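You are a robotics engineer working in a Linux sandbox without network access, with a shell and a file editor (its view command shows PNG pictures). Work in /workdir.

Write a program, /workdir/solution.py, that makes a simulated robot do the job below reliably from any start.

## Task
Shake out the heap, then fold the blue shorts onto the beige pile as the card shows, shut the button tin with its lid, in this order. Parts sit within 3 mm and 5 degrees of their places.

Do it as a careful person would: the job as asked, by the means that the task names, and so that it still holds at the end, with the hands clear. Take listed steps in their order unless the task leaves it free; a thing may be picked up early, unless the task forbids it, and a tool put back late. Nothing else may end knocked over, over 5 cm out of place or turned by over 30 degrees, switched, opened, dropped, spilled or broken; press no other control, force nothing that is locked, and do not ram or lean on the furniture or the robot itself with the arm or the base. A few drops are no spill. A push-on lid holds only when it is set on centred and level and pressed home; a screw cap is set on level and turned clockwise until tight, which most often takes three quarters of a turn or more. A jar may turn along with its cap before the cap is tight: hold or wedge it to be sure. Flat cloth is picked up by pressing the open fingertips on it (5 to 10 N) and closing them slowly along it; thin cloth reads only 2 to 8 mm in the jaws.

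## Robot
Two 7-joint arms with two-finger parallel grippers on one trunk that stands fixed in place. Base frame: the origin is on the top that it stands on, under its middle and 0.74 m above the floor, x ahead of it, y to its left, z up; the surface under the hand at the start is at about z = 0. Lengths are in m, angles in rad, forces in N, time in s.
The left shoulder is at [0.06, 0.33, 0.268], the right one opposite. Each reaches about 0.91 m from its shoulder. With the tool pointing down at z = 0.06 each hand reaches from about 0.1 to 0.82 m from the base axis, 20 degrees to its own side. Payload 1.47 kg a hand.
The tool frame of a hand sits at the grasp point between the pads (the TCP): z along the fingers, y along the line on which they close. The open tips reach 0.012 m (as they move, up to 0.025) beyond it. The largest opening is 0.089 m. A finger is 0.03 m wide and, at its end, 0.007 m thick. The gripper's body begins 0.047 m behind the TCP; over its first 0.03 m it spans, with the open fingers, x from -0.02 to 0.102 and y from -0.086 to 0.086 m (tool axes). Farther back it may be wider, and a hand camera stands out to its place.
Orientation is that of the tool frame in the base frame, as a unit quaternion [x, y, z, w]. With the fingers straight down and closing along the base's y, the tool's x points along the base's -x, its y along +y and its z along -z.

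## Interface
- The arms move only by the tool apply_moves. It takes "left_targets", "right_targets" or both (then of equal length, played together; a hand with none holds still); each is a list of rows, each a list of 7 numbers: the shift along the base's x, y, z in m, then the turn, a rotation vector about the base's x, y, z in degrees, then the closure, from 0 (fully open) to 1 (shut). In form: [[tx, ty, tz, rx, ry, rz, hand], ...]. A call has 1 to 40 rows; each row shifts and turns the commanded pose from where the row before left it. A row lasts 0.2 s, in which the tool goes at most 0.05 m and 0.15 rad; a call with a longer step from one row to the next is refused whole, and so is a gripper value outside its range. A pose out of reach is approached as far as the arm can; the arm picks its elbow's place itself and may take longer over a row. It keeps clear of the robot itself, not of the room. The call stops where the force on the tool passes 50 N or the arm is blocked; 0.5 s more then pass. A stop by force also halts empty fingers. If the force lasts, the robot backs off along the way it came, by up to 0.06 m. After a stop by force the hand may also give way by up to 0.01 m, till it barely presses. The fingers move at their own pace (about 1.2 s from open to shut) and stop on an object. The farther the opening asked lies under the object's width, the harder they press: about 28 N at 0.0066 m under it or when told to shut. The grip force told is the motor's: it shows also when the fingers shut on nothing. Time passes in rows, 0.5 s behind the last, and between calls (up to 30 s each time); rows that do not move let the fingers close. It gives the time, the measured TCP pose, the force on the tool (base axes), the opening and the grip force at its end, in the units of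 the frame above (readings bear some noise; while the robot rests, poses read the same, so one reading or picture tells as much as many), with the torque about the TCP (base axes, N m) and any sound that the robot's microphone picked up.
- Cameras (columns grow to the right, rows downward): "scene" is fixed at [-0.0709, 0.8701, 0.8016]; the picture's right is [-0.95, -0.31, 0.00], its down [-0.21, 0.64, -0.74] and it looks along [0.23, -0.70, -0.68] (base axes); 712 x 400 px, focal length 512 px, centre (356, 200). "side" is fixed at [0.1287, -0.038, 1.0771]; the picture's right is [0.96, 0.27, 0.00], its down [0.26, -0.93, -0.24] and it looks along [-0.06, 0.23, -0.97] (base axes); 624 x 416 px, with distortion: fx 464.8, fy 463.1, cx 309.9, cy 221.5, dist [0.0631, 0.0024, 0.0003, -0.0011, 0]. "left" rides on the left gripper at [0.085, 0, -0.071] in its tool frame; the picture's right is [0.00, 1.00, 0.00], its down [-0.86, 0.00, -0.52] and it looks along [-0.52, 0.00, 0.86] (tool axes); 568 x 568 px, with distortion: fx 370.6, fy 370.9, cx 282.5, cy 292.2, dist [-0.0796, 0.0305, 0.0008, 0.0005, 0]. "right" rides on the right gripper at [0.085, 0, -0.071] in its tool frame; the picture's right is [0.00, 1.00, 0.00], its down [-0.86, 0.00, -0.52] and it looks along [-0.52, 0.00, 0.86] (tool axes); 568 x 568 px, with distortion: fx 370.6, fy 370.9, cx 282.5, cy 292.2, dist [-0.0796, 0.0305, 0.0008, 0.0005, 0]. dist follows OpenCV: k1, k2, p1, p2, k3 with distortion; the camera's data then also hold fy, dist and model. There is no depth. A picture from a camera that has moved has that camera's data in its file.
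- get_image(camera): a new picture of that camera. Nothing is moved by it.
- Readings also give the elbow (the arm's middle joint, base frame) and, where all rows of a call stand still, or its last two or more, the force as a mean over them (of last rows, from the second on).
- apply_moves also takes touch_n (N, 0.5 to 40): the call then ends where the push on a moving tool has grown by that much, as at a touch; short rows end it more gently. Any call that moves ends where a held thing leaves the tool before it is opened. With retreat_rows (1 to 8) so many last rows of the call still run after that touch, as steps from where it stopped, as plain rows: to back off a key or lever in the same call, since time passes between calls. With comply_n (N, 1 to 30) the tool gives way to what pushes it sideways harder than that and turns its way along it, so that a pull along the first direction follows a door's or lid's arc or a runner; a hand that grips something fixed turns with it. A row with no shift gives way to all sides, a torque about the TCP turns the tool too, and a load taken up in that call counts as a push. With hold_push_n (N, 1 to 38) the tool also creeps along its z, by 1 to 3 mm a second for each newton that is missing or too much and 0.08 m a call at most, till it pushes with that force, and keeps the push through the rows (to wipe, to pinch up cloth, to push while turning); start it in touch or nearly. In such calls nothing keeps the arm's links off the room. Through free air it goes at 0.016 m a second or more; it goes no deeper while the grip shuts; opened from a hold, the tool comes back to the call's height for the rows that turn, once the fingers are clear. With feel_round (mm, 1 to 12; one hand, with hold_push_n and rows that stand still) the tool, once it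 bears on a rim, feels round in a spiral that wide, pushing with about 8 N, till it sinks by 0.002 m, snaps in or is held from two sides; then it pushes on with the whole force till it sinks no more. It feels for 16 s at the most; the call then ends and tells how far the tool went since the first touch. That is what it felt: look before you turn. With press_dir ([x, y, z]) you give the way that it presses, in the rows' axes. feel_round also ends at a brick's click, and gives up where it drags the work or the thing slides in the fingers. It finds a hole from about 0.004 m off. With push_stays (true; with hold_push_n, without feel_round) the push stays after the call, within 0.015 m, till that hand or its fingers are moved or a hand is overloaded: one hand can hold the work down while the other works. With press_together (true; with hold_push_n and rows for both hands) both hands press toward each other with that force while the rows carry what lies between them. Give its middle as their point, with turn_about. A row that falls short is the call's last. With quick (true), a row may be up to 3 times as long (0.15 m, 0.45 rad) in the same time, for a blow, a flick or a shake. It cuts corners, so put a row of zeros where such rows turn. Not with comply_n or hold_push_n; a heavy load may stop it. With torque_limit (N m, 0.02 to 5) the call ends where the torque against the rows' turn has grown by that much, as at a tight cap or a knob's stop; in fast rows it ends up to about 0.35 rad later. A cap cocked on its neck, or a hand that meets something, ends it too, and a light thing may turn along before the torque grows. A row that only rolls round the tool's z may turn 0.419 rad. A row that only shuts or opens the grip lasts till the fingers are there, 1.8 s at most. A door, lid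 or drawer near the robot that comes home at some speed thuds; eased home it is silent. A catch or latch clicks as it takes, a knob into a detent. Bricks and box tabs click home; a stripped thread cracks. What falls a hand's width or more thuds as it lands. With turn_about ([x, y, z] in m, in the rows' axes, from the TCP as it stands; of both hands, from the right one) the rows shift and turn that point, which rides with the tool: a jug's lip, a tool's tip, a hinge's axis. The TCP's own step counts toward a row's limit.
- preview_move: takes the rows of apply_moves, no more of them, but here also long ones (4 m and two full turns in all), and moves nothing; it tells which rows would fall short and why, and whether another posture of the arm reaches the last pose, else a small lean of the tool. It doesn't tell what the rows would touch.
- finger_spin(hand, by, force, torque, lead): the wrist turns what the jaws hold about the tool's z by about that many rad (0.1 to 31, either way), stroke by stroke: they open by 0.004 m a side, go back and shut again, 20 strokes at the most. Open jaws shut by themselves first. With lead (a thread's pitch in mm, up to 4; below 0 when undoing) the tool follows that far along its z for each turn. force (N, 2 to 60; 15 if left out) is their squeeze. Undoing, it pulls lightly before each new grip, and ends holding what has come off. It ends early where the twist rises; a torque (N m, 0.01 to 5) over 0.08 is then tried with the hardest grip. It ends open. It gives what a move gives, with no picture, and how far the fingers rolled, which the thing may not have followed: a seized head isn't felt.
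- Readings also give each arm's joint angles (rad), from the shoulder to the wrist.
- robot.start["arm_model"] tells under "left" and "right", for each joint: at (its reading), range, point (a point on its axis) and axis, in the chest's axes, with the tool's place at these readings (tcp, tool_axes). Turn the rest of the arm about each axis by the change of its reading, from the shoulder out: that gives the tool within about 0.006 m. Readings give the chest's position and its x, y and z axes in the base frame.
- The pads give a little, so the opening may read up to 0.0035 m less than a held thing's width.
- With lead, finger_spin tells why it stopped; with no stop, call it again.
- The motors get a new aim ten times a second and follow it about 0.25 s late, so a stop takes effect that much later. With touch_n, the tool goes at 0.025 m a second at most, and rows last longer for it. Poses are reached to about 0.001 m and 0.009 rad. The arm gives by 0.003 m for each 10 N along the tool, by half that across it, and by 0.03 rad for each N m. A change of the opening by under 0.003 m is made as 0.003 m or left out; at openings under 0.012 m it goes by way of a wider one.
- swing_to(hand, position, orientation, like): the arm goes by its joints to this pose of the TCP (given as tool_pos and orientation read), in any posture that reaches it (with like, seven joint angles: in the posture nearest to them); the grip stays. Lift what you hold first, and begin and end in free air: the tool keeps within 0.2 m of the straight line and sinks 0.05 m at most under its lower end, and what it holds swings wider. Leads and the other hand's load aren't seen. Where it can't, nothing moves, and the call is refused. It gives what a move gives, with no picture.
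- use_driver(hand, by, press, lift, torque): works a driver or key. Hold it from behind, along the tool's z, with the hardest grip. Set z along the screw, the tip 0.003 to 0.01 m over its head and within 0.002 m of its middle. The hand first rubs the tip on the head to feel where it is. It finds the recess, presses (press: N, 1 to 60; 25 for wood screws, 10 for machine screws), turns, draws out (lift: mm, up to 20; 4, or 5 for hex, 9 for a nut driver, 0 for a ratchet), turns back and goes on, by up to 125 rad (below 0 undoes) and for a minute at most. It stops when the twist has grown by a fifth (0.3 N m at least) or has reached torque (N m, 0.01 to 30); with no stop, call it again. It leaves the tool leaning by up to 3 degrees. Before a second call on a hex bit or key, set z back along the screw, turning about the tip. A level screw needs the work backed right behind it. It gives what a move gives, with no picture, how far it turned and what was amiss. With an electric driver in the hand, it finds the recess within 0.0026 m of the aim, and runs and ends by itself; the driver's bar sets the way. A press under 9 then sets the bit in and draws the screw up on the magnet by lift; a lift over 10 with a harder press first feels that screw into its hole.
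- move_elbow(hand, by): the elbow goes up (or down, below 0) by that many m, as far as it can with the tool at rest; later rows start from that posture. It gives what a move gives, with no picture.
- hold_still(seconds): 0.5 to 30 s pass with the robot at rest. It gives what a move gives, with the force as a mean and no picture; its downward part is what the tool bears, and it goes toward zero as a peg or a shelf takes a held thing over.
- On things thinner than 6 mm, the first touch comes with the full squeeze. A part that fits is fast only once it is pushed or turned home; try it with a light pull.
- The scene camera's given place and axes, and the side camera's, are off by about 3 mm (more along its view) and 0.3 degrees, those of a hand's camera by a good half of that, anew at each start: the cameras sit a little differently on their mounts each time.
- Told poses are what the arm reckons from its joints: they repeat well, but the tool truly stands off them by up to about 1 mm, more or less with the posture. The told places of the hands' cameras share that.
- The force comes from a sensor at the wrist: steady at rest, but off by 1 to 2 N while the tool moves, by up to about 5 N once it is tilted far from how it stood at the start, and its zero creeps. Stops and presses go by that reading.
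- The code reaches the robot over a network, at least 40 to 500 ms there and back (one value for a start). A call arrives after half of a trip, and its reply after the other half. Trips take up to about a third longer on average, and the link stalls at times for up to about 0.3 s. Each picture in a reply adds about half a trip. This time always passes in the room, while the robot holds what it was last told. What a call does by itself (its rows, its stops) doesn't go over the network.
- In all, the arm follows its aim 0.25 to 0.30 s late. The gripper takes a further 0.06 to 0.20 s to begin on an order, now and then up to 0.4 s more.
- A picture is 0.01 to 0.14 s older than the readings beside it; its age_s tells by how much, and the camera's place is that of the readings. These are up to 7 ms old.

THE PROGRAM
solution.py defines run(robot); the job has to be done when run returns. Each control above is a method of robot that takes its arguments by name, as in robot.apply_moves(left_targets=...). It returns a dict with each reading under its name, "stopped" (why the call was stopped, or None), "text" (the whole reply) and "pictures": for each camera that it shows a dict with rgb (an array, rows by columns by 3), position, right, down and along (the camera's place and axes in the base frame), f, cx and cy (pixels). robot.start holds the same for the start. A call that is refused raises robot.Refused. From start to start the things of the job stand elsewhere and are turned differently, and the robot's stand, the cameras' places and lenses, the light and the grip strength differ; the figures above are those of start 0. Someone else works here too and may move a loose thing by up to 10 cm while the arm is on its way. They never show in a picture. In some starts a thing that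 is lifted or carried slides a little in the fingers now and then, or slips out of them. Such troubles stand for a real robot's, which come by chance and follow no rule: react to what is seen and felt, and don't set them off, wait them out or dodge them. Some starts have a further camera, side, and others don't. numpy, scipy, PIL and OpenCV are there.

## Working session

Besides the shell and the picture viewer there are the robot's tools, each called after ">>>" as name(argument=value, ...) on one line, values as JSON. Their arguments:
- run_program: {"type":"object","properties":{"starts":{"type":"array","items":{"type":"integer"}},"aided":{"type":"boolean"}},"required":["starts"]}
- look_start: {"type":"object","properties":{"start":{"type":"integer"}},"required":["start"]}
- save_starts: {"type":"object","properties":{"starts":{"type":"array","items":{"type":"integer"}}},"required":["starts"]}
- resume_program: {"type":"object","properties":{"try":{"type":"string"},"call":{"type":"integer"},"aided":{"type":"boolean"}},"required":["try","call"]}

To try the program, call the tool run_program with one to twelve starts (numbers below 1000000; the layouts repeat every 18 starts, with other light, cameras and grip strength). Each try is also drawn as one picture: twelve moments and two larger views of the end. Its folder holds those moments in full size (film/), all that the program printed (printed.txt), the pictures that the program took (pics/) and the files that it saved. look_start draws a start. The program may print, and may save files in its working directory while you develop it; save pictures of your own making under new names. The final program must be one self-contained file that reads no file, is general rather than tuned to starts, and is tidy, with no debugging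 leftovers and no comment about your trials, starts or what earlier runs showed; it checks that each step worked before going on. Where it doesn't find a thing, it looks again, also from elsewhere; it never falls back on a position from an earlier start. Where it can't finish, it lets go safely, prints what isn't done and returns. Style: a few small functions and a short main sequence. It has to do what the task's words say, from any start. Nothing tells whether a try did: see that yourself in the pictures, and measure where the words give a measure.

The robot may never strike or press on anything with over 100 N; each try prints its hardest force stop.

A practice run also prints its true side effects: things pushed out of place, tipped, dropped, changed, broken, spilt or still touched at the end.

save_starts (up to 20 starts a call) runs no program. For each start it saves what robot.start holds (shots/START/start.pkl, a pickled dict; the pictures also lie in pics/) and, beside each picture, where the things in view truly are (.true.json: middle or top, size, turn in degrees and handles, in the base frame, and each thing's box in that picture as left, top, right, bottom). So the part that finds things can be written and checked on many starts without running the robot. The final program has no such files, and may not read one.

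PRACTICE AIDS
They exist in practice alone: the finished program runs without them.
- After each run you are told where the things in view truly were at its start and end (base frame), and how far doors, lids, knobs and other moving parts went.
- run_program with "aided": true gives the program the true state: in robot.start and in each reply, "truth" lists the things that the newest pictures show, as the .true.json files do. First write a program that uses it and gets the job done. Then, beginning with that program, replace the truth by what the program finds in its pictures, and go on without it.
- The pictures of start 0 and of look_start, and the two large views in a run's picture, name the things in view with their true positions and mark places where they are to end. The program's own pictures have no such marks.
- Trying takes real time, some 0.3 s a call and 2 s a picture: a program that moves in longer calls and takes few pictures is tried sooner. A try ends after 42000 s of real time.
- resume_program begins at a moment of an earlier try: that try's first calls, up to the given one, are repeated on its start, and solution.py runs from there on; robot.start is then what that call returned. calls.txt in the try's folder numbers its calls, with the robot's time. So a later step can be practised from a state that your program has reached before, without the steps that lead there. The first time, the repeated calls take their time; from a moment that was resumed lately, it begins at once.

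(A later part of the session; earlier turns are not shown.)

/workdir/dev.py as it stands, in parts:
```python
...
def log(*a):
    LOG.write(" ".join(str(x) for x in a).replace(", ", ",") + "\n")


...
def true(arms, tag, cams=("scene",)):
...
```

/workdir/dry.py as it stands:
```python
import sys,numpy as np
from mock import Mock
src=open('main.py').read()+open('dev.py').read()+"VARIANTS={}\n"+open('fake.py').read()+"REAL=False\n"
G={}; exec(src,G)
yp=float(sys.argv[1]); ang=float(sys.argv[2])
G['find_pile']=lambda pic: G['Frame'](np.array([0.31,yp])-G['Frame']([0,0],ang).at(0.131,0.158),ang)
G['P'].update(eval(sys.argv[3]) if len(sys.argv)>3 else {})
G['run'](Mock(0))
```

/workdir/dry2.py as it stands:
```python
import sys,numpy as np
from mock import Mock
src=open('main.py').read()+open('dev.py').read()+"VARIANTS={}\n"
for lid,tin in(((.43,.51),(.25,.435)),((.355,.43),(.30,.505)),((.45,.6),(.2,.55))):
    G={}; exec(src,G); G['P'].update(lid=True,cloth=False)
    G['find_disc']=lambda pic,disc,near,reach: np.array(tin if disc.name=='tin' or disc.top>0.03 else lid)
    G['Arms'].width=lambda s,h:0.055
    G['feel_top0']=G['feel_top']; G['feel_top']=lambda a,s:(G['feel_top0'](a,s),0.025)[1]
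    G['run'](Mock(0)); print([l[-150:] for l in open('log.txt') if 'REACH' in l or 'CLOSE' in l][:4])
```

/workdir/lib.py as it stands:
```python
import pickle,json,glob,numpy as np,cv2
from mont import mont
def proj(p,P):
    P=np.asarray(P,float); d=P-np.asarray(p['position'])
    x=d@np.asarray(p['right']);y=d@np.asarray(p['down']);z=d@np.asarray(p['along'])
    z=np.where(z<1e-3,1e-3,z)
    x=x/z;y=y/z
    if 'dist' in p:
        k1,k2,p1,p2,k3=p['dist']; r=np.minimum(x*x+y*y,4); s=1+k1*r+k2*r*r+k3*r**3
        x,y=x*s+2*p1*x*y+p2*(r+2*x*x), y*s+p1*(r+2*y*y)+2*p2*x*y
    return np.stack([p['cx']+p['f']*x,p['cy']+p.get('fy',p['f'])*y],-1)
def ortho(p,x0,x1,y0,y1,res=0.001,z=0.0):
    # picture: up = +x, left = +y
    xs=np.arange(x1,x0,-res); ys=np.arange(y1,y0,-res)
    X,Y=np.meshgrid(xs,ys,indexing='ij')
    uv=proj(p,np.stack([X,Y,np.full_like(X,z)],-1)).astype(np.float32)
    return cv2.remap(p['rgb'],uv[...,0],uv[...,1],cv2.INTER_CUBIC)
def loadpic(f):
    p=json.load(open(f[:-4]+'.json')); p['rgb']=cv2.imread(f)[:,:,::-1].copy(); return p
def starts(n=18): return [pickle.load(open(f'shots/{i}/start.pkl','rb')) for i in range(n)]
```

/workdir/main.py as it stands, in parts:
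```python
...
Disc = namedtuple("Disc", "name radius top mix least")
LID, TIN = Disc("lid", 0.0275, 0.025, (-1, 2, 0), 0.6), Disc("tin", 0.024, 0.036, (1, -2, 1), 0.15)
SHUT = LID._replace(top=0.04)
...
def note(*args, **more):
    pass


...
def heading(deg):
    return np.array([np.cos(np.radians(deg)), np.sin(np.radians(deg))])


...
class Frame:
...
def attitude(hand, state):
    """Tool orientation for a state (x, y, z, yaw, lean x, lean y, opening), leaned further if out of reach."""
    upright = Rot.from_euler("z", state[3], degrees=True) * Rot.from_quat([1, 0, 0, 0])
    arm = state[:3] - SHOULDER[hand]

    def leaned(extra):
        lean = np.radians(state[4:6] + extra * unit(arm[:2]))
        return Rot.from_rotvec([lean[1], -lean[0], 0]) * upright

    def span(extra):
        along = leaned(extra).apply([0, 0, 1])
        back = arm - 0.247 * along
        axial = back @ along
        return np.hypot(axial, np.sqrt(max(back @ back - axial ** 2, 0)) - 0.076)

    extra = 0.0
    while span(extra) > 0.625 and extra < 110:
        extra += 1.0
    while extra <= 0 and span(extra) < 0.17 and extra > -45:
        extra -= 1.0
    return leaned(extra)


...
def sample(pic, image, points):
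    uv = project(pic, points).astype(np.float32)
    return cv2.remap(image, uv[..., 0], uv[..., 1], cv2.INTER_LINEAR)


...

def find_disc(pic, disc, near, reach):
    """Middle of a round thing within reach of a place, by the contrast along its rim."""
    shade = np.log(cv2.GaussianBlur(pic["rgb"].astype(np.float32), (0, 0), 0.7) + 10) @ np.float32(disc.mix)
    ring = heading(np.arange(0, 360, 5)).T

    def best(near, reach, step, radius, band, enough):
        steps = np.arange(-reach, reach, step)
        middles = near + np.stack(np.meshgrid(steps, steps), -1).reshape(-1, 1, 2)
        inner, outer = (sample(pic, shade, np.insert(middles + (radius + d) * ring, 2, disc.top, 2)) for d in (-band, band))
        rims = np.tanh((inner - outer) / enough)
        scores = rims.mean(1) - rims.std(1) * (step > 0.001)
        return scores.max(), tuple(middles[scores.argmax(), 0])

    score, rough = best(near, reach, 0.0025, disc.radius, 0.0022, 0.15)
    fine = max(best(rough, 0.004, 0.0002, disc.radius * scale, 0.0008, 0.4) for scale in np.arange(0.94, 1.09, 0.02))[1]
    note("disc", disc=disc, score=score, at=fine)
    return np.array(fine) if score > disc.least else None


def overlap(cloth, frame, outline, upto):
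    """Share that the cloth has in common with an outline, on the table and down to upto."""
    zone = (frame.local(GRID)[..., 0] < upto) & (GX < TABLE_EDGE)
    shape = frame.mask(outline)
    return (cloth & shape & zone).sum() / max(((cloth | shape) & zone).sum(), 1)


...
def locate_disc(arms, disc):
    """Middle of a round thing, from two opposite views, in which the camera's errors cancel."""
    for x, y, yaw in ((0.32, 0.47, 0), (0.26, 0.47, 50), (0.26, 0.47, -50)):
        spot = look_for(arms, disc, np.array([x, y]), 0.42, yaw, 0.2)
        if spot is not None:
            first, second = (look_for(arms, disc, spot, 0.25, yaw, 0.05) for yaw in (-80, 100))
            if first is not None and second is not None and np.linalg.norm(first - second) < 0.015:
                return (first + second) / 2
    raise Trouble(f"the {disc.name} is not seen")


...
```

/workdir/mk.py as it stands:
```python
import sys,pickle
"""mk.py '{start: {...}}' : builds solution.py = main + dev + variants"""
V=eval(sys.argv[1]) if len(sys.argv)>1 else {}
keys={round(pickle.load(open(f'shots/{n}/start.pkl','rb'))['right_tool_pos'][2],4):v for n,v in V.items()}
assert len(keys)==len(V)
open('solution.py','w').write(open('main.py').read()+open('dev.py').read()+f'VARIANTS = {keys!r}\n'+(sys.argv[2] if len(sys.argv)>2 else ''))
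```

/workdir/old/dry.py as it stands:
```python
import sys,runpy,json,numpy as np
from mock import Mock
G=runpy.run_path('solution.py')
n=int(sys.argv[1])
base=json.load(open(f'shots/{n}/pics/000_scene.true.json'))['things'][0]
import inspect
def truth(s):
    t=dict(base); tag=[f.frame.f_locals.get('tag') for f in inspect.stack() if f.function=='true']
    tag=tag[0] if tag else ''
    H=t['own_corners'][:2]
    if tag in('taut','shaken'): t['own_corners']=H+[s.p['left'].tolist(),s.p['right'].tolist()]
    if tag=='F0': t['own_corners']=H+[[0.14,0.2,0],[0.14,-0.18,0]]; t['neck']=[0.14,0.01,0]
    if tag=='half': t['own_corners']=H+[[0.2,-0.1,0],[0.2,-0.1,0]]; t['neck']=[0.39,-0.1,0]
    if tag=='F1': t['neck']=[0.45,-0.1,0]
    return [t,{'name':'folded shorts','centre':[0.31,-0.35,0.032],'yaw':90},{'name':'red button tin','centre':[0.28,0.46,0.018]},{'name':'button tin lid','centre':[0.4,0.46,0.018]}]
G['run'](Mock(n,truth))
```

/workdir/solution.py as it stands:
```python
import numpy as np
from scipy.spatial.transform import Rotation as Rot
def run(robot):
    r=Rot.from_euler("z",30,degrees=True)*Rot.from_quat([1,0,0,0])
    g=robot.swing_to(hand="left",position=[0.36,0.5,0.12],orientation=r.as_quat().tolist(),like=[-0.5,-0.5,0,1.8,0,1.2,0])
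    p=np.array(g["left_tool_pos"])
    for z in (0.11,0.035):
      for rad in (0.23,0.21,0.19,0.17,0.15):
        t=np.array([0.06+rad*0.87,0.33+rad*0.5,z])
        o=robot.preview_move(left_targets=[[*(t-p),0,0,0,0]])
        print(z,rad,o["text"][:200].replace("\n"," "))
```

```bash
cd /workdir; python3 - <<'E'
s=open('main.py').read()
a=s.index("def find_disc"); b=s.index("def overlap(cloth")
s=s[:a]+'''def find_disc(pic, disc, near, reach):
    """Middle of a round thing within reach of a place, by the contrast along its rim."""
    shade = np.log(cv2.GaussianBlur(pic["rgb"].astype(np.float32), (0, 0), 0.7) + 10) @ np.float32(disc.mix)
    circle = heading(np.arange(0, 360, 5)).T

    def around(place, reach, step):
        steps = np.arange(-reach, reach, step)
        return place + np.stack(np.meshgrid(steps, steps), -1).reshape(-1, 2)

    def contrast(middles, radius, other, enough):
        rim, beside = (sample(pic, shade, np.insert(middles[:, None] + r * circle, 2, disc.top, 2)) for r in (radius, other))
        return np.tanh((rim - beside) / enough).mean(1)

    middles = around(near, reach, 0.0025)
    scores = contrast(middles, disc.radius - 0.0022, disc.radius + 0.0022, 0.15)
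    if disc is TIN:
        scores = np.minimum(scores, 2 * contrast(middles, disc.radius - 0.0022, disc.radius / 2, 0.15))
    middles = around(middles[scores.argmax()], 0.004, 0.0002)
    fits = np.max([contrast(middles, r - 0.0008, r + 0.0008, 0.4) for r in disc.radius * np.arange(0.94, 1.09, 0.02)], axis=0)
    note("disc", disc=disc, score=scores.max(), at=middles[fits.argmax()])
    return middles[fits.argmax()] if scores.max() > disc.least else None


'''+s[b:]
s=s.replace("(-1, 2, 0), 0.6)","(-1, 2, 0), 0.75)").replace("(1, -2, 1), 0.15)","(1, -2, 1), 0.38)")
s=s.replace("((0.32, 0.47, 0), (0.26, 0.47, 50), (0.26, 0.47, -50))","((0.30, 0.40, 70), (0.30, 0.54, -70), (0.36, 0.47, 0))")
s=s.replace("span(extra) < 0.17","span(extra) < 0.135")
open('main.py','w').write(s)
E
cat > t.py <<'E'
import numpy as np,glob,re,time,json
from lib import loadpic
G={}; exec(open('main.py').read(),G); globals().update(G)
out=[]
G['note']=lambda tag,**k: out.append(k)
for d in sorted(glob.glob('runs/016*')):
    n=d.split('start')[1]
    T={}
    for f in glob.glob(f'shots/{n}/pics/*.true.json'):
        T.update({t['name']:t['centre'] for t in json.load(open(f))['things']})
    s=d[-3:]
    for f in sorted(glob.glob(d+'/pics/*_left.png'))[1:]:
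        p=loadpic(f)
        if p['position'][2]<0.235: continue
        find_disc(p,TIN,np.array([.32,.47]),0.2); k=out[-1]
        s+=f" | z{p['position'][2]:.2f} {k['score']:.2f} {np.linalg.norm(1000*(np.array(k['at'])-T['red button tin'][:2])):.0f}"
    print(s)
E
python3 t.py; python3 dry2.py; python3 dry.py -0.365 8;python3 dry.py -0.26 -8
```

```text
rt0 | z0.42 0.52 4 | z0.25 0.64 2 | z0.25 0.74 5 | z0.42 0.38 4 | z0.25 0.62 2 | z0.42 0.71 5 | z0.25 0.71 1 | z0.25 0.67 5 | z0.29 0.25 176
rt1 | z0.42 0.60 4 | z0.25 0.83 3 | z0.25 0.77 3 | z0.42 0.25 101 | z0.25 0.64 2 | z0.42 0.66 3 | z0.25 0.79 2 | z0.25 0.73 3 | z0.28 0.15 116
t13 | z0.42 0.57 2 | z0.25 0.77 1 | z0.25 0.80 2 | z0.42 0.25 70 | z0.25 0.90 2 | z0.42 0.59 2 | z0.25 0.79 1 | z0.25 0.68 1 | z0.27 0.16 161
rt4 | z0.42 0.62 2 | z0.25 0.85 4 | z0.25 0.89 2 | z0.42 0.20 59 | z0.25 0.95 3 | z0.42 0.50 1 | z0.25 0.84 2 | z0.25 0.72 0 | z0.27 0.15 162
rt5 | z0.42 0.63 3 | z0.25 0.74 3 | z0.25 0.82 0 | z0.42 0.50 3 | z0.25 0.81 2 | z0.25 0.54 1 | z0.28 0.14 51
rt8 | z0.42 0.57 1 | z0.25 0.46 1 | z0.25 0.83 2 | z0.42 0.50 1 | z0.25 0.84 1 | z0.25 0.75 2 | z0.28 0.17 53
finished
[]
finished
[]
finished
[]
finished
finished
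```

```bash
cd /workdir; python3 mk.py "{
0:dict(left=['S1','S4','X1'],right='S1',spread=(.86,.86),late=0,first=False,swing=False),
1:dict(left=['S1','S2','X1'],right='X0',spread=(.88,.78),late=1,first=True,brush=0.015),
2:dict(left=['S2','S1','X1'],right='S1',spread=(.80,.80),late=0,first=True,hold=35),
3:dict(left=['S3','S1','X1'],right='X0',spread=(.80,.9),late=1,swing=False),
4:dict(left=['X2','S1','X1'],right='X0',spread=(.88,.78),late=0,first=True),
5:dict(left=['S4','S1','X1'],right='S1',spread=(.80,.80),late=1,first=True,hold=65),
6:dict(left=['X1','S1','S4'],right='X0',spread=(.86,.86),late=0,first=False,brush=0.015),
8:dict(left=['S1','S3','X1'],right='S1',spread=(.80,.80),late=0,first=True,hold=65),
9:dict(left=['X2','X1','S1'],right='X0',spread=(.86,.86),late=1,first=True,swing=False),
11:dict(left=['S2','S4','X1'],right='S1',spread=(.80,.9),late=0,first=True,brush=0.015),
13:dict(left=['X1','X2','S1'],right='X0',spread=(.88,.78),late=0,first=False,swing=False),
17:dict(left=['S3','S1','X1'],right='S1',spread=(.86,.86),late=1,first=True,hold=35)}"; tail -3 solution.py | cut -c1-200
```

```text
AID = True
VARIANTS = {0.3567: {'left': ['S1', 'S4', 'X1'], 'right': 'S1', 'spread': (0.86, 0.86), 'late': 0, 'first': False, 'swing': False}, 0.355: {'left': ['S1', 'S2', 'X1'], 'right': 'X0', 'spread': (0.88, 
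```

>>> run_program(starts=[0,1,2,3,4,5,6,8,9,11,13,17], aided=true)

```text
start 0: the program ran to its end; ended at 192 s after 94 calls; force stops 0; side effects: none; picture: runs/018_start0/film.png
truly, at the start (base frame, m): blue shorts middle [0.283, 0.048, 0.029], its own corners (two of the hem, then the upper outer ends) [[0.33, 0.019, 0.001], [0.309, 0.113, 0.001], [0.295, 0.149, 0.036], [0.327, 0.046, 0.003]], the middle of its top edge [0.265, 0.134, 0.042], 20% lying open; red button tin middle [0.3, 0.502, 0.018], turned 54.0 degrees; button tin lid middle [0.396, 0.44, 0.016], turned 83.0 degrees; lid mat middle [0.396, 0.44, 0.004], turned 83.0 degrees
truly, at the end (base frame, m): blue shorts middle [0.331, -0.306, 0.052], its own corners (two of the hem, then the upper outer ends) [[0.262, -0.227, 0.041], [0.24, -0.184, 0.042], [0.184, -0.206, 0.046], [0.207, -0.216, 0.071]], the middle of its top edge [0.156, -0.371, 0.063], 30% lying open; red button tin middle [0.3, 0.502, 0.018], turned 54.0 degrees; button tin lid middle [0.396, 0.44, 0.016], turned 83.0 degrees; folded shorts middle [0.312, -0.274, 0.032], turned 88.0 degrees; folded shorts middle [0.306, -0.268, 0.016], turned 85.0 degrees; linen board middle [0.306, -0.271, 0.004], turned 86.0 degrees
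finished

start 1: the program ran to its end; ended at 159 s after 96 calls; force stops 0; side effects: none; picture: runs/018_start1/film.png
truly, at the start (base frame, m): blue shorts middle [0.283, 0.048, 0.029], its own corners (two of the hem, then the upper outer ends) [[0.33, 0.018, 0.001], [0.31, 0.113, 0.001], [0.295, 0.149, 0.036], [0.327, 0.046, 0.003]], the middle of its top edge [0.266, 0.133, 0.042], 20% lying open; red button tin middle [0.28, 0.463, 0.018], turned 74.0 degrees; button tin lid middle [0.424, 0.44, 0.016], turned 74.0 degrees; red band t-shirt middle [0.023, 0.573, 0.037], its own corners (two of the hem, then the upper outer ends) [[-0.036, 0.547, 0.001], [0.015, 0.594, 0.001], [0.129, 0.561, 0.006], [0.049, 0.532, 0.001]], the middle of its top edge [0.035, 0.559, 0.076], 16% lying open
truly, at the end (base frame, m): blue shorts middle [0.286, -0.383, 0.068], its own corners (two of the hem, then the upper outer ends) [[0.335, -0.276, 0.048], [0.329, -0.213, 0.045], [0.234, -0.301, 0.043], [0.216, -0.302, 0.064]], the middle of its top edge [0.185, -0.482, 0.045], 18% lying open; red button tin middle [0.28, 0.463, 0.018], turned 74.0 degrees; button tin lid middle [0.424, 0.44, 0.016], turned 74.0 degrees; folded shorts middle [0.306, -0.372, 0.032], turned 89.0 degrees; folded shorts middle [0.301, -0.366, 0.016], turned 86.0 degrees; linen board middle [0.302, -0.368, 0.004], turned 88.0 degrees
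finished

start 2: the program ran to its end; ended at 229 s after 132 calls; force stops 0; side effects: none; picture: runs/018_start2/film.png
truly, at the start (base frame, m): blue shorts middle [0.283, 0.048, 0.029], its own corners (two of the hem, then the upper outer ends) [[0.33, 0.019, 0.001], [0.309, 0.113, 0.001], [0.295, 0.149, 0.036], [0.327, 0.046, 0.003]], the middle of its top edge [0.265, 0.134, 0.042], 20% lying open; red button tin middle [0.279, 0.472, 0.018], turned 106.0 degrees; button tin lid middle [0.428, 0.473, 0.016], turned 102.0 degrees; red band t-shirt middle [0.023, 0.573, 0.037], its own corners (two of the hem, then the upper outer ends) [[-0.036, 0.547, 0.001], [0.014, 0.594, 0.001], [0.128, 0.561, 0.006], [0.049, 0.532, 0.001]], the middle of its top edge [0.035, 0.559, 0.076], 16% lying open
truly, at the end (base frame, m): blue shorts middle [0.341, -0.362, 0.054], its own corners (two of the hem, then the upper outer ends) [[0.314, -0.291, 0.041], [0.266, -0.222, 0.047], [0.193, -0.279, 0.05], [0.183, -0.305, 0.064]], the middle of its top edge [0.173, -0.465, 0.047], 30% lying open; red button tin middle [0.279, 0.472, 0.018], turned 106.0 degrees; button tin lid middle [0.428, 0.473, 0.016], turned 102.0 degrees; folded shorts middle [0.305, -0.328, 0.032], turned 93.0 degrees; folded shorts middle [0.299, -0.323, 0.016], turned 91.0 degrees; linen board middle [0.3, -0.325, 0.004], turned 92.0 degrees
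finished

start 3: the program ran to its end; ended at 151 s after 124 calls; force stops 0; side effects: blue shorts is still touched; picture: runs/018_start3/film.png
truly, at the start (base frame, m): blue shorts middle [0.277, 0.072, 0.029], its own corners (two of the hem, then the upper outer ends) [[0.23, 0.101, 0.001], [0.251, 0.007, 0.001], [0.265, -0.029, 0.036], [0.233, 0.074, 0.003]], the middle of its top edge [0.295, -0.014, 0.042], 20% lying open; red button tin middle [0.289, 0.449, 0.018], turned 63.0 degrees; button tin lid middle [0.411, 0.467, 0.016], turned 61.0 degrees; red band t-shirt middle [0.023, 0.573, 0.037], its own corners (two of the hem, then the upper outer ends) [[-0.036, 0.547, 0.001], [0.015, 0.594, 0.001], [0.129, 0.561, 0.006], [0.049, 0.532, 0.001]], the middle of its top edge [0.035, 0.559, 0.076], 16% lying open
truly, at the end (base frame, m): blue shorts middle [0.404, -0.007, 0.391], its own corners (two of the hem, then the upper outer ends) [[0.436, -0.029, 0.783], [0.391, 0.045, 0.107], [0.448, -0.031, 0.137], [0.371, 0.073, 0.332]], the middle of its top edge [0.475, 0.031, 0.251], 10% lying open; red button tin middle [0.289, 0.449, 0.018], turned 63.0 degrees; button tin lid middle [0.411, 0.467, 0.016], turned 61.0 degrees; lid mat middle [0.411, 0.467, 0.004], turned 61.0 degrees; red band t-shirt middle [0.023, 0.573, 0.037], its own corners (two of the hem, then the upper outer ends) [[-0.036, 0.547, 0.001], [0.015, 0.594, 0.001], [0.129, 0.561, 0.006], [0.049, 0.532, 0.001]], the middle of its top edge [0.035, 0.559, 0.076], 16% lying open
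ended: SystemError('out of practice time')

start 4: the program ran to its end; ended at 137 s after 87 calls; force stops 0; side effects: none; picture: runs/018_start4/film.png
truly, at the start (base frame, m): blue shorts middle [0.285, 0.035, 0.031], its own corners (two of the hem, then the upper outer ends) [[0.333, 0.024, 0.001], [0.321, 0.154, 0.002], [0.218, 0.158, 0.006], [0.196, 0.008, 0.004]], the middle of its top edge [0.26, 0.102, 0.001], 18% lying open; red button tin middle [0.253, 0.478, 0.018], turned 66.0 degrees; button tin lid middle [0.374, 0.494, 0.016], turned 59.0 degrees; lid mat middle [0.374, 0.494, 0.004], turned 59.0 degrees
truly, at the end (base frame, m): blue shorts middle [0.329, -0.368, 0.054], its own corners (two of the hem, then the upper outer ends) [[0.299, -0.294, 0.041], [0.232, -0.249, 0.053], [0.179, -0.294, 0.048], [0.191, -0.285, 0.06]], the middle of its top edge [0.165, -0.464, 0.059], 30% lying open; red button tin middle [0.253, 0.478, 0.018], turned 66.0 degrees; button tin lid middle [0.374, 0.494, 0.016], turned 59.0 degrees; folded shorts middle [0.313, -0.358, 0.032], turned 98.0 degrees; folded shorts middle [0.306, -0.353, 0.016], turned 95.0 degrees; linen board middle [0.307, -0.355, 0.004], turned 96.0 degrees
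finished

start 5: the program ran to its end; ended at 149 s after 84 calls; force stops 0; side effects: blue shorts is still touched; picture: runs/018_start5/film.png
truly, at the start (base frame, m): blue shorts middle [0.277, 0.072, 0.029], its own corners (two of the hem, then the upper outer ends) [[0.23, 0.101, 0.001], [0.251, 0.007, 0.001], [0.265, -0.029, 0.036], [0.233, 0.074, 0.003]], the middle of its top edge [0.295, -0.014, 0.042], 20% lying open; red button tin middle [0.3, 0.454, 0.018], turned 117.0 degrees; button tin lid middle [0.425, 0.48, 0.016], turned 87.0 degrees; red band t-shirt middle [0.023, 0.573, 0.037], its own corners (two of the hem, then the upper outer ends) [[-0.036, 0.547, 0.001], [0.014, 0.594, 0.001], [0.128, 0.561, 0.006], [0.049, 0.532, 0.001]], the middle of its top edge [0.035, 0.559, 0.076], 16% lying open
truly, at the end (base frame, m): blue shorts middle [0.342, -0.035, 0.061], its own corners (two of the hem, then the upper outer ends) [[0.36, -0.147, 0.001], [0.424, 0.006, 0.23], [0.34, 0.034, 0.002], [0.278, -0.169, 0.002]], the middle of its top edge [0.291, -0.048, 0.004], 17% lying open; red button tin middle [0.3, 0.454, 0.018], turned 117.0 degrees; button tin lid middle [0.425, 0.48, 0.016], turned 87.0 degrees; folded shorts middle [0.312, -0.335, 0.032], turned 98.0 degrees; folded shorts middle [0.305, -0.331, 0.016], turned 95.0 degrees; linen board middle [0.306, -0.333, 0.004], turned 97.0 degrees
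ended: SystemError('out of practice time')

start 6: the program ran to its end; ended at 154 s after 78 calls; force stops 0; side effects: blue shorts on the floor; picture: runs/018_start6/film.png
truly, at the start (base frame, m): blue shorts middle [0.277, 0.072, 0.029], its own corners (two of the hem, then the upper outer ends) [[0.23, 0.101, 0.001], [0.251, 0.007, 0.001], [0.265, -0.029, 0.036], [0.233, 0.074, 0.003]], the middle of its top edge [0.295, -0.014, 0.042], 20% lying open; red button tin middle [0.263, 0.483, 0.018], turned 94.0 degrees; button tin lid middle [0.355, 0.462, 0.016], turned 82.0 degrees; red band t-shirt middle [0.023, 0.573, 0.037], its own corners (two of the hem, then the upper outer ends) [[-0.036, 0.547, 0.001], [0.015, 0.594, 0.001], [0.129, 0.561, 0.006], [0.049, 0.532, 0.001]], the middle of its top edge [0.035, 0.559, 0.076], 16% lying open
truly, at the end (base frame, m): blue shorts middle [0.561, 0.089, -0.719], its own corners (two of the hem, then the upper outer ends) [[0.54, 0.13, -0.739], [0.477, 0.164, -0.739], [0.672, 0.185, -0.716], [0.687, 0.194, -0.737]], the middle of its top edge [0.696, 0.016, -0.739], 24% lying open; red button tin middle [0.263, 0.483, 0.018], turned 94.0 degrees; button tin lid middle [0.355, 0.462, 0.016], turned 82.0 degrees; folded shorts middle [0.313, -0.356, 0.032], turned 90.0 degrees; folded shorts middle [0.307, -0.35, 0.016], turned 87.0 degrees; linen board middle [0.308, -0.353, 0.004], turned 89.0 degrees
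ended: SystemError('out of practice time')

start 8: the program ran to its end; ended at 153 s after 94 calls; force stops 0; side effects: none; picture: runs/018_start8/film.png
truly, at the start (base frame, m): blue shorts middle [0.285, 0.035, 0.031], its own corners (two of the hem, then the upper outer ends) [[0.333, 0.023, 0.001], [0.321, 0.154, 0.002], [0.218, 0.158, 0.006], [0.196, 0.008, 0.004]], the middle of its top edge [0.26, 0.102, 0.001], 18% lying open; red button tin middle [0.295, 0.497, 0.018], turned 83.0 degrees; button tin lid middle [0.401, 0.433, 0.016], turned 76.0 degrees; red band t-shirt middle [0.023, 0.573, 0.037], its own corners (two of the hem, then the upper outer ends) [[-0.036, 0.547, 0.001], [0.015, 0.594, 0.001], [0.129, 0.561, 0.006], [0.049, 0.532, 0.001]], the middle of its top edge [0.035, 0.559, 0.076], 16% lying open
truly, at the end (base frame, m): blue shorts middle [0.354, -0.384, 0.058], its own corners (two of the hem, then the upper outer ends) [[0.307, -0.34, 0.041], [0.239, -0.283, 0.043], [0.217, -0.298, 0.046], [0.213, -0.295, 0.065]], the middle of its top edge [0.189, -0.471, 0.058], 26% lying open; red button tin middle [0.295, 0.497, 0.018], turned 83.0 degrees; button tin lid middle [0.401, 0.433, 0.016], turned 76.0 degrees; folded shorts middle [0.324, -0.366, 0.032], turned 94.0 degrees; folded shorts middle [0.318, -0.361, 0.016], turned 91.0 degrees; linen board middle [0.318, -0.363, 0.004], turned 93.0 degrees
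finished

start 9: the program ran to its end; ended at 123 s after 80 calls; force stops 0; side effects: none; picture: runs/018_start9/film.png
truly, at the start (base frame, m): blue shorts middle [0.285, 0.035, 0.031], its own corners (two of the hem, then the upper outer ends) [[0.333, 0.023, 0.001], [0.321, 0.154, 0.002], [0.218, 0.158, 0.006], [0.196, 0.008, 0.004]], the middle of its top edge [0.26, 0.102, 0.001], 18% lying open; red button tin middle [0.273, 0.445, 0.018], turned 90.0 degrees; button tin lid middle [0.424, 0.466, 0.016], turned 92.0 degrees; red band t-shirt middle [0.023, 0.573, 0.037], its own corners (two of the hem, then the upper outer ends) [[-0.036, 0.547, 0.001], [0.015, 0.594, 0.001], [0.129, 0.561, 0.006], [0.049, 0.532, 0.001]], the middle of its top edge [0.035, 0.559, 0.076], 16% lying open
truly, at the end (base frame, m): blue shorts middle [0.295, -0.38, 0.052], its own corners (two of the hem, then the upper outer ends) [[0.235, -0.248, 0.045], [0.224, -0.22, 0.04], [0.156, -0.315, 0.034], [0.198, -0.294, 0.072]], the middle of its top edge [0.15, -0.471, 0.063], 29% lying open; red button tin middle [0.273, 0.445, 0.018], turned 90.0 degrees; button tin lid middle [0.424, 0.466, 0.016], turned 92.0 degrees; folded shorts middle [0.31, -0.359, 0.032], turned 83.0 degrees; folded shorts middle [0.304, -0.353, 0.016], turned 81.0 degrees; linen board middle [0.304, -0.356, 0.004], turned 82.0 degrees
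finished

start 11: the program ran to its end; ended at 135 s after 80 calls; force stops 0; side effects: none; picture: runs/018_start11/film.png
truly, at the start (base frame, m): blue shorts middle [0.285, 0.035, 0.031], its own corners (two of the hem, then the upper outer ends) [[0.333, 0.023, 0.001], [0.321, 0.154, 0.002], [0.218, 0.158, 0.006], [0.196, 0.008, 0.004]], the middle of its top edge [0.26, 0.102, 0.001], 18% lying open; red button tin middle [0.293, 0.498, 0.018], turned 107.0 degrees; button tin lid middle [0.411, 0.481, 0.016], turned 86.0 degrees; red band t-shirt middle [0.023, 0.573, 0.037], its own corners (two of the hem, then the upper outer ends) [[-0.036, 0.547, 0.001], [0.015, 0.594, 0.001], [0.129, 0.561, 0.006], [0.049, 0.532, 0.001]], the middle of its top edge [0.035, 0.559, 0.076], 16% lying open
truly, at the end (base frame, m): blue shorts middle [0.343, -0.34, 0.055], its own corners (two of the hem, then the upper outer ends) [[0.304, -0.257, 0.042], [0.265, -0.226, 0.041], [0.229, -0.285, 0.044], [0.167, -0.299, 0.049]], the middle of its top edge [0.214, -0.47, 0.043], 29% lying open; red button tin middle [0.293, 0.498, 0.018], turned 107.0 degrees; button tin lid middle [0.411, 0.481, 0.016], turned 86.0 degrees; folded shorts middle [0.307, -0.32, 0.032], turned 98.0 degrees; folded shorts middle [0.301, -0.315, 0.016], turned 96.0 degrees; linen board middle [0.302, -0.318, 0.004], turned 97.0 degrees
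finished

start 13: the program ran to its end; ended at 140 s after 73 calls; force stops 0; side effects: blue shorts is still touched; picture: runs/018_start13/film.png
truly, at the start (base frame, m): blue shorts middle [0.275, 0.085, 0.031], its own corners (two of the hem, then the upper outer ends) [[0.227, 0.096, 0.001], [0.239, -0.034, 0.002], [0.342, -0.038, 0.006], [0.364, 0.112, 0.004]], the middle of its top edge [0.3, 0.018, 0.001], 18% lying open; red button tin middle [0.265, 0.492, 0.018], turned 96.0 degrees; button tin lid middle [0.402, 0.45, 0.016], turned 64.0 degrees; red band t-shirt middle [0.023, 0.573, 0.037], its own corners (two of the hem, then the upper outer ends) [[-0.036, 0.547, 0.001], [0.015, 0.594, 0.001], [0.129, 0.561, 0.006], [0.049, 0.532, 0.001]], the middle of its top edge [0.035, 0.559, 0.076], 16% lying open
truly, at the end (base frame, m): blue shorts middle [0.399, 0.047, 0.0], its own corners (two of the hem, then the upper outer ends) [[0.519, 0.269, -0.192], [0.527, -0.238, -0.099], [0.189, -0.072, 0.139], [0.211, 0.236, 0.017]], the middle of its top edge [0.187, 0.053, 0.029], 59% lying open; red button tin middle [0.265, 0.492, 0.018], turned 96.0 degrees; button tin lid middle [0.402, 0.45, 0.016], turned 64.0 degrees; folded shorts middle [0.314, -0.269, 0.032], turned 88.0 degrees; folded shorts middle [0.308, -0.263, 0.016], turned 85.0 degrees; linen board middle [0.309, -0.266, 0.004], turned 86.0 degrees; shorts folding card middle [-0.183, 0.01, 0.041], turned 92.0 degrees
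ended: SystemError('out of practice time')

start 17: the program ran to its end; ended at 171 s after 80 calls; force stops 0; side effects: none; picture: runs/018_start17/film.png
truly, at the start (base frame, m): blue shorts middle [0.285, 0.035, 0.031], its own corners (two of the hem, then the upper outer ends) [[0.333, 0.023, 0.001], [0.321, 0.154, 0.002], [0.218, 0.158, 0.006], [0.196, 0.008, 0.004]], the middle of its top edge [0.26, 0.102, 0.001], 18% lying open; red button tin middle [0.271, 0.456, 0.018], turned 98.0 degrees; button tin lid middle [0.37, 0.451, 0.016], turned 74.0 degrees; red band t-shirt middle [0.023, 0.573, 0.037], its own corners (two of the hem, then the upper outer ends) [[-0.036, 0.547, 0.001], [0.015, 0.594, 0.001], [0.129, 0.561, 0.006], [0.049, 0.532, 0.001]], the middle of its top edge [0.035, 0.559, 0.076], 16% lying open
truly, at the end (base frame, m): blue shorts middle [0.354, -0.339, 0.053], its own corners (two of the hem, then the upper outer ends) [[0.336, -0.247, 0.041], [0.272, -0.196, 0.044], [0.205, -0.265, 0.046], [0.195, -0.27, 0.065]], the middle of its top edge [0.182, -0.448, 0.05], 32% lying open; red button tin middle [0.271, 0.456, 0.018], turned 98.0 degrees; button tin lid middle [0.37, 0.451, 0.016], turned 74.0 degrees; folded shorts middle [0.332, -0.325, 0.032], turned 90.0 degrees; folded shorts middle [0.326, -0.319, 0.016], turned 88.0 degrees; linen board middle [0.326, -0.321, 0.004], turned 89.0 degrees
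finished
```

```bash
cd /workdir; cat > lg.py <<'E'
import sys,re
full='-f' in sys.argv
for s in [a for a in sys.argv[2:] if a!='-f']:
    print('==',s)
    for l in open(f'runs/{sys.argv[1]}_start{s}/log.txt'):
        l=l.rstrip()
        if l.startswith('  #'):
            if 'touch' in l or 'changed by as much' in l: continue
            if 'OFF' in l or 'stop' in l or 'left the' in l or 'slip' in l or re.search(r'\] [a-zA-Z]{2}',l): print(re.sub(r' q\[[^]]*\]','',re.sub(r' F\[[^]]*\]','',l))[:200])
        elif l.startswith(('#','AID','HELD','MISSED','Trace')):
            if not full and re.match(r'#\d+ (hang|before grip|spread|laid held|leg held|stretched|over pile|on pile|put back)',l): continue
            l=re.sub(r'np.float64\((-?\d\.\d{1,3})\d*\)',r'\1',re.sub(r'(\d\.\d{3})\d+',r'\1',l)).replace('0.','.').replace(' TRUE','')
            if not full: l=re.sub(r' neck .*','',l)
            if not full and re.match(r'#\d+ (scooped|doubled|open|done|again|trouble)',l): l=re.sub(r' \[\[.*','',l)
            print(l[:230])
E
python3 lg.py 018 0 1 2 3 4 5
```

```text
== 0
  #11 t26.7 r553 | r [0.372,-0.079,0.031] w5.9 OFF [0.001,0.001,-0.057] 0.01
#25 tip [.36,.046,.068] [[.419,.128,.441],[.363,.05,.07],[.301,.148,.214],[.39,.11,.506]]
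#29 gripped [.36,.045,.177] w3.6 [[.417,.125,.523],[.361,.024,.154],[.304,.139,.297],[.39,.108,.589]]
#43 tip [.372,.011,.079] [[.375,.012,.076],[.377,.041,.735],[.235,.063,.338],[.293,.073,.117]]
#47 gripped [.372,.011,.175] w1.7 [[.372,-.014,.164],[.378,.041,.81],[.233,.066,.413],[.287,.068,.191]]
#56 open origin [.2,.077] angle -8.2 fit=.970 waist=.365 good=True
#60 open origin [.193,.077] angle -9.7 fit=.962 waist=.367 good=True
  #64 t138.4 r3865 | l [0.189,-0.099,0.032] w7.9 OFF [0.001,0.002,-0.011] 0.01 | r [0.407,-0.195,0.066] w8.9 OFF [0.002,0.0,-0.008] 0.01
#72 doubled origin [.201,.086] angle -4.2 fit=.929
  #74 t158.3 r4157 | l [0.46,0.263,0.027] w5.9 OFF [0.0,-0.001,-0.008] 0.01 | r [0.445,0.086,0.031] w6.3
#77 scooped {'right': 'S1','left': 'S1'} at [.459,.255] w4.3
HELD S1 bottom H .09 top H .101
#92 done pile [.163,-.41] -4.0
== 1
  #11 t20.9 r431 | r [0.375,-0.077,0.029] w11.2 OFF [0.001,0.001,-0.019] 0.01
#25 tip [.38,.147,.07] [[.431,.072,.365],[.391,.135,.067],[.293,.11,.207],[.43,.107,.509]]
#29 gripped [.38,.147,.176] w4.1 [[.429,.07,.447],[.382,.144,.148],[.297,.112,.289],[.431,.105,.592]]
#45 tip [.347,.013,.064] [[.34,.017,.061],[.377,.061,.69],[.448,-.061,.31],[.269,.063,.088]]
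#49 gripped [.346,.014,.175] w6.8 [[.345,.026,.159],[.377,.061,.781],[.444,-.059,.399],[.271,.07,.179]]
#58 open origin [.24,-.03] angle -7.9 fit=.971 waist=.351 good=True
#62 open origin [.237,-.022] angle -8.8 fit=.979 waist=.352 good=True
  #66 t116.4 r3335 | l [0.235,-0.198,0.033] w3.2 OFF [-0.0,-0.002,-0.041] 0.01 | r [0.454,-0.291,0.06] w7.7 OFF [0.001,0.001,-0.014] 0.01
#74 doubled origin [.237,-.019] angle -1.5 fit=.960
  #76 t132.9 r3690 | l [0.462,0.151,0.025] w2.7 OFF [0.001,0.002,-0.01] 0.01 | r [0.414,-0.032,0.03] w7.7
#79 scooped {'right': 'X0','left': 'S1'} at [.46,.138] w2.7
HELD S1 bottom H .113 top H .026
#94 done pile [.17,-.52] -1.25
== 2
  #11 t21.5 r434 | r [0.374,-0.074,0.031] w6.4 OFF [0.001,0.001,-0.017] 0.01
#25 tip [.332,.029,.081] [[.433,.112,.462],[.33,.026,.078],[.324,.153,.231],[.377,.11,.512]]
#29 gripped [.332,.029,.177] w8.0 [[.432,.11,.532],[.329,.037,.16],[.322,.156,.302],[.376,.108,.583]]
#45 tip [.425,.111,.061] [[.439,.087,.06],[.357,.063,.696],[.22,.01,.3],[.397,-.067,.096]]
#49 gripped [.424,.111,.174] w.0 [[.336,.13,.158],[.357,.064,.791],[.24,-.079,.398],[.422,.063,.215]]
#63 tip [.415,.113,.062] [[.43,.09,.06],[.357,.064,.696],[.228,-.02,.298],[.396,-.059,.095]]
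#67 gripped [.414,.112,.173] w.0 [[.394,.165,.169],[.357,.064,.79],[.242,-.057,.392],[.41,.068,.212]]
#81 tip [.43,.092,.06] [[.44,.071,.059],[.357,.065,.695],[.267,-.064,.292],[.359,-.045,.093]]
#85 gripped [.43,.092,.173] w2.9 [[.429,.127,.17],[.357,.064,.791],[.274,-.07,.388],[.369,-.045,.224]]
#94 open origin [.189,-.033] angle -.3 fit=.979 waist=.362 good=True
#98 open origin [.185,-.028] angle -1.6 fit=.966 waist=.352 good=True
  #102 t183.7 r4500 | l [0.206,-0.203,0.046] w7.7 OFF [0.0,-0.001,-0.028] 0.01 | r [0.436,-0.266,0.061] w2.4 OFF [0.002,0.001,-0.013] 0.01
#110 doubled origin [.191,-.024] angle 1.8 fit=.898
#115 scooped {'right': 'S1','left': 'S2'} at [.43,.174] w4.8
HELD S2 bottom H .111 top H .085
#130 done pile [.179,-.487] 3.5
== 3
  #11 t22.4 r441 | r [0.185,0.202,0.029] w7.8 OFF [0.0,0.002,-0.019] 0.01
#25 tip [.443,.031,.049] [[.396,.123,.424],[.441,.041,.046],[.309,.031,.176],[.391,.072,.475]]
#29 gripped [.444,.031,.176] w3.0 [[.399,.12,.525],[.443,.049,.168],[.308,.033,.279],[.392,.07,.577]]
#45 tip [.395,.006,.061] [[.391,.0,.059],[.351,.069,.687],[.277,-.001,.257],[.379,-.071,.082]]
#49 gripped [.394,.005,.173] w3.3 [[.403,.035,.145],[.351,.07,.78],[.278,-.006,.351],[.377,-.033,.208]]
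  #50 t79.2 r2344 | l [0.335,0.195,0.661] w3.0 OFF [0.005,-0.048,0.041] 0.34 | r [0.35,-0.169,0.476] w3.7 OFF [0.02,0.078,-0.144] 0.37 right hand out of reach,approached as far as the arm can: row 6 (
  #53 t80.6 r2387 | l [0.316,0.201,0.646] w3.0 OFF [-0.289,-0.073,0.576] 0.29 | r [0.349,-0.17,0.476] w3.7 OFF [-0.256,0.108,0.406] 0.39 right hand out of reach,approached as far as the arm can: row 1
#58 open origin [.265,-.052] angle -17.2 fit=.713 waist=.372 good=False
#59 again None
  #61 t92.4 r2759 | l [0.325,0.281,0.192] w88.8 OFF [0.013,0.015,0.052] 0.09 | r [0.41,-0.053,0.621] w3.7 OFF [0.06,-0.103,-0.219] 0.63 right hand out of reach,approached as far as the arm can: row 6 
#79 tip [.346,-.04,.068] [[.446,-.043,.723],[.394,.026,.042],[.461,-.034,.071],[.373,.049,.273]]
AID tip [.394,.026,.042]
  #80 t108.5 r3113 | l [0.361,0.207,0.143] w77.7 OFF [-0.033,0.181,-0.034] 0.16 | r [0.41,-0.053,0.779] w3.7 OFF [0.0,0.0,-0.07] 0.00 right hand out of reach,approached as far as the arm can: row 3 (r
#83 gripped [.36,.206,.143] w.0 [[.445,-.043,.779],[.394,.033,.098],[.456,-.034,.127],[.376,.054,.329]]
  #85 t115.6 r3253 | l [0.312,0.266,0.141] w88.4 | r [0.404,-0.043,0.784] w3.7 OFF [0.054,-0.093,-0.056] 0.01 right hand out of reach,approached as far as the arm can: row 1 (row 1: joint 1 at its end
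#97 tip [.376,.039,.085] [[.44,-.033,.753],[.388,.036,.077],[.452,-.033,.106],[.369,.063,.303]]
  #98 t127.6 r3490 | l [0.344,0.222,0.142] w79.2 OFF [-0.032,0.183,-0.035] 0.19 | r [0.403,-0.043,0.782] w3.7 OFF [-0.0,-0.0,-0.042] 0.01 right hand out of reach,approached as far as the arm can: row 
#101 gripped [.344,.223,.142] w.0 [[.439,-.033,.782],[.393,.041,.105],[.45,-.033,.134],[.375,.067,.332]]
  #103 t133.6 r3588 | l [0.312,0.267,0.14] w88.8 | r [0.4,-0.039,0.784] w3.7 OFF [0.05,-0.089,-0.056] 0.01 right hand out of reach,approached as far as the arm can: row 1 (row 1: joint 1 at its end (1
#115 tip [.376,.039,.059] [[.436,-.029,.729],[.388,.041,.054],[.45,-.03,.084],[.365,.068,.279]]
  #116 t145.4 r3783 | l [0.36,0.2,0.144] w75.1 OFF [-0.016,0.162,-0.033] 0.10 | r [0.399,-0.039,0.783] w3.7 OFF [-0.001,-0.0,-0.043] 0.00 right hand out of reach,approached as far as the arm can: row 
#119 gripped [.359,.2,.144] w.0 [[.436,-.029,.783],[.389,.045,.108],[.446,-.03,.137],[.369,.072,.333]]
#121 trouble the lowest tip was missed
Traceback (most recent call last):
== 4
  #11 t18.7 r394 | l [0.307,0.164,0.029] w2.9 OFF [0.0,0.0,-0.019] 0.01
#29 tip [.418,-.008,.087] [[.426,-.002,.081],[.367,.064,.685],[.415,.128,.297],[.297,-.044,.103]]
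#33 gripped [.418,-.008,.177] w2.9 [[.412,-.017,.157],[.367,.064,.75],[.409,.135,.362],[.303,-.035,.167]]
#42 open origin [.171,-.065] angle 1.0 fit=.957 waist=.358 good=True
#46 open origin [.167,-.064] angle .3 fit=.936 waist=.352 good=True
  #50 t85.6 r2423 | l [0.196,-0.239,0.036] w3.6 OFF [0.002,0.001,-0.038] 0.01 | r [0.424,-0.308,0.067] w8.8
#58 doubled origin [.177,-.062] angle 1.7 fit=.912
  #60 t104.3 r2993 | l [0.432,0.177,0.029] w3.2 OFF [0.001,-0.004,-0.008] 0.01 | r [0.438,-0.02,0.033] w9.2
#63 scooped {'right': 'X0','left': 'X2'} at [.432,.174] w3.2
MISSED X2 bottom H .006 top H .061
#70 scooped {'right': 'X0','left': 'S1'} at [.416,.146] w5.6
HELD S1 bottom H .034 top H .081
#85 done pile [.197,-.524] 7.0
== 5
  #11 t26.4 r443 | r [0.185,0.199,0.03] w10.5 OFF [0.001,0.002,-0.018] 0.01
#27 tip [.368,.098,.078] [[.344,.17,.401],[.375,.106,.078],[.334,-.024,.214],[.371,.112,.509]]
#31 gripped [.369,.098,.176] w6.9 [[.341,.167,.473],[.37,.104,.152],[.338,-.025,.286],[.371,.111,.581]]
#47 tip [.371,.042,.073] [[.369,.033,.073],[.372,.061,.667],[.377,.035,.262],[.433,-.024,.095]]
#51 gripped [.369,.042,.173] w3.6 [[.368,.06,.153],[.372,.061,.748],[.379,.039,.342],[.437,-.018,.194]]
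  #52 t100.5 r2853 | l [0.351,0.194,0.45] w3.3 OFF [0.001,-0.116,0.15] 0.09 | r [0.348,-0.095,0.536] w3.3 OFF [-0.002,-0.001,-0.16] 0.11 right hand out of reach,approached as far as the arm can: row 7
  #53 t102.3 r2913 | l [0.343,0.208,0.388] w88.5 OFF [0.031,-0.059,0.248] 0.25 | r [0.348,-0.07,0.59] w3.3 OFF [-0.002,-0.12,-0.25] 1.05 right hand out of reach,approached as far as the arm can: row 1
#67 tip [.444,-.049,.059] [[.375,-.063,.683],[.451,-.029,.058],[.391,.035,.088],[.324,-.107,.267]]
#71 gripped [.443,-.048,.176] w2.7 [[.375,-.063,.778],[.453,-.046,.154],[.365,.027,.186],[.322,-.112,.364]]
  #72 t136.4 r3729 | l [0.43,-0.015,0.232] w2.7 OFF [0.1,-0.232,-0.388] 1.04 | r [0.346,-0.088,0.773] w3.3 OFF [0.016,0.191,0.153] 1.39 right hand out of reach,approached as far as the arm can: row 1 
  #75 t139.2 r3800 | l [0.413,-0.002,0.25] w2.7 OFF [-0.192,-0.218,0.18] 1.00 | r [0.344,-0.089,0.77] w3.3 OFF [-0.261,0.189,0.7] 1.42 right hand out of reach,approached as far as the arm can: row 1 (
  #78 t142.6 r3880 | r [0.344,-0.089,0.77] w18.0 OFF [0.0,-0.0,-0.2] 0.44 right hand out of reach,approached as far as the arm can: row 1 (row 1: the arm is stretched; short by 0.0 m and 0.122 rad)
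  #79 t144.6 r3922 | r [0.342,-0.088,0.767] w88.8 OFF [0.124,-0.04,0.312] 1.90 right hand out of reach,approached as far as the arm can: row 1 (row 1: the arm is stretched; short by 0.034 m and 0.262 
#81 trouble the shorts are not seen
Traceback (most recent call last):
```

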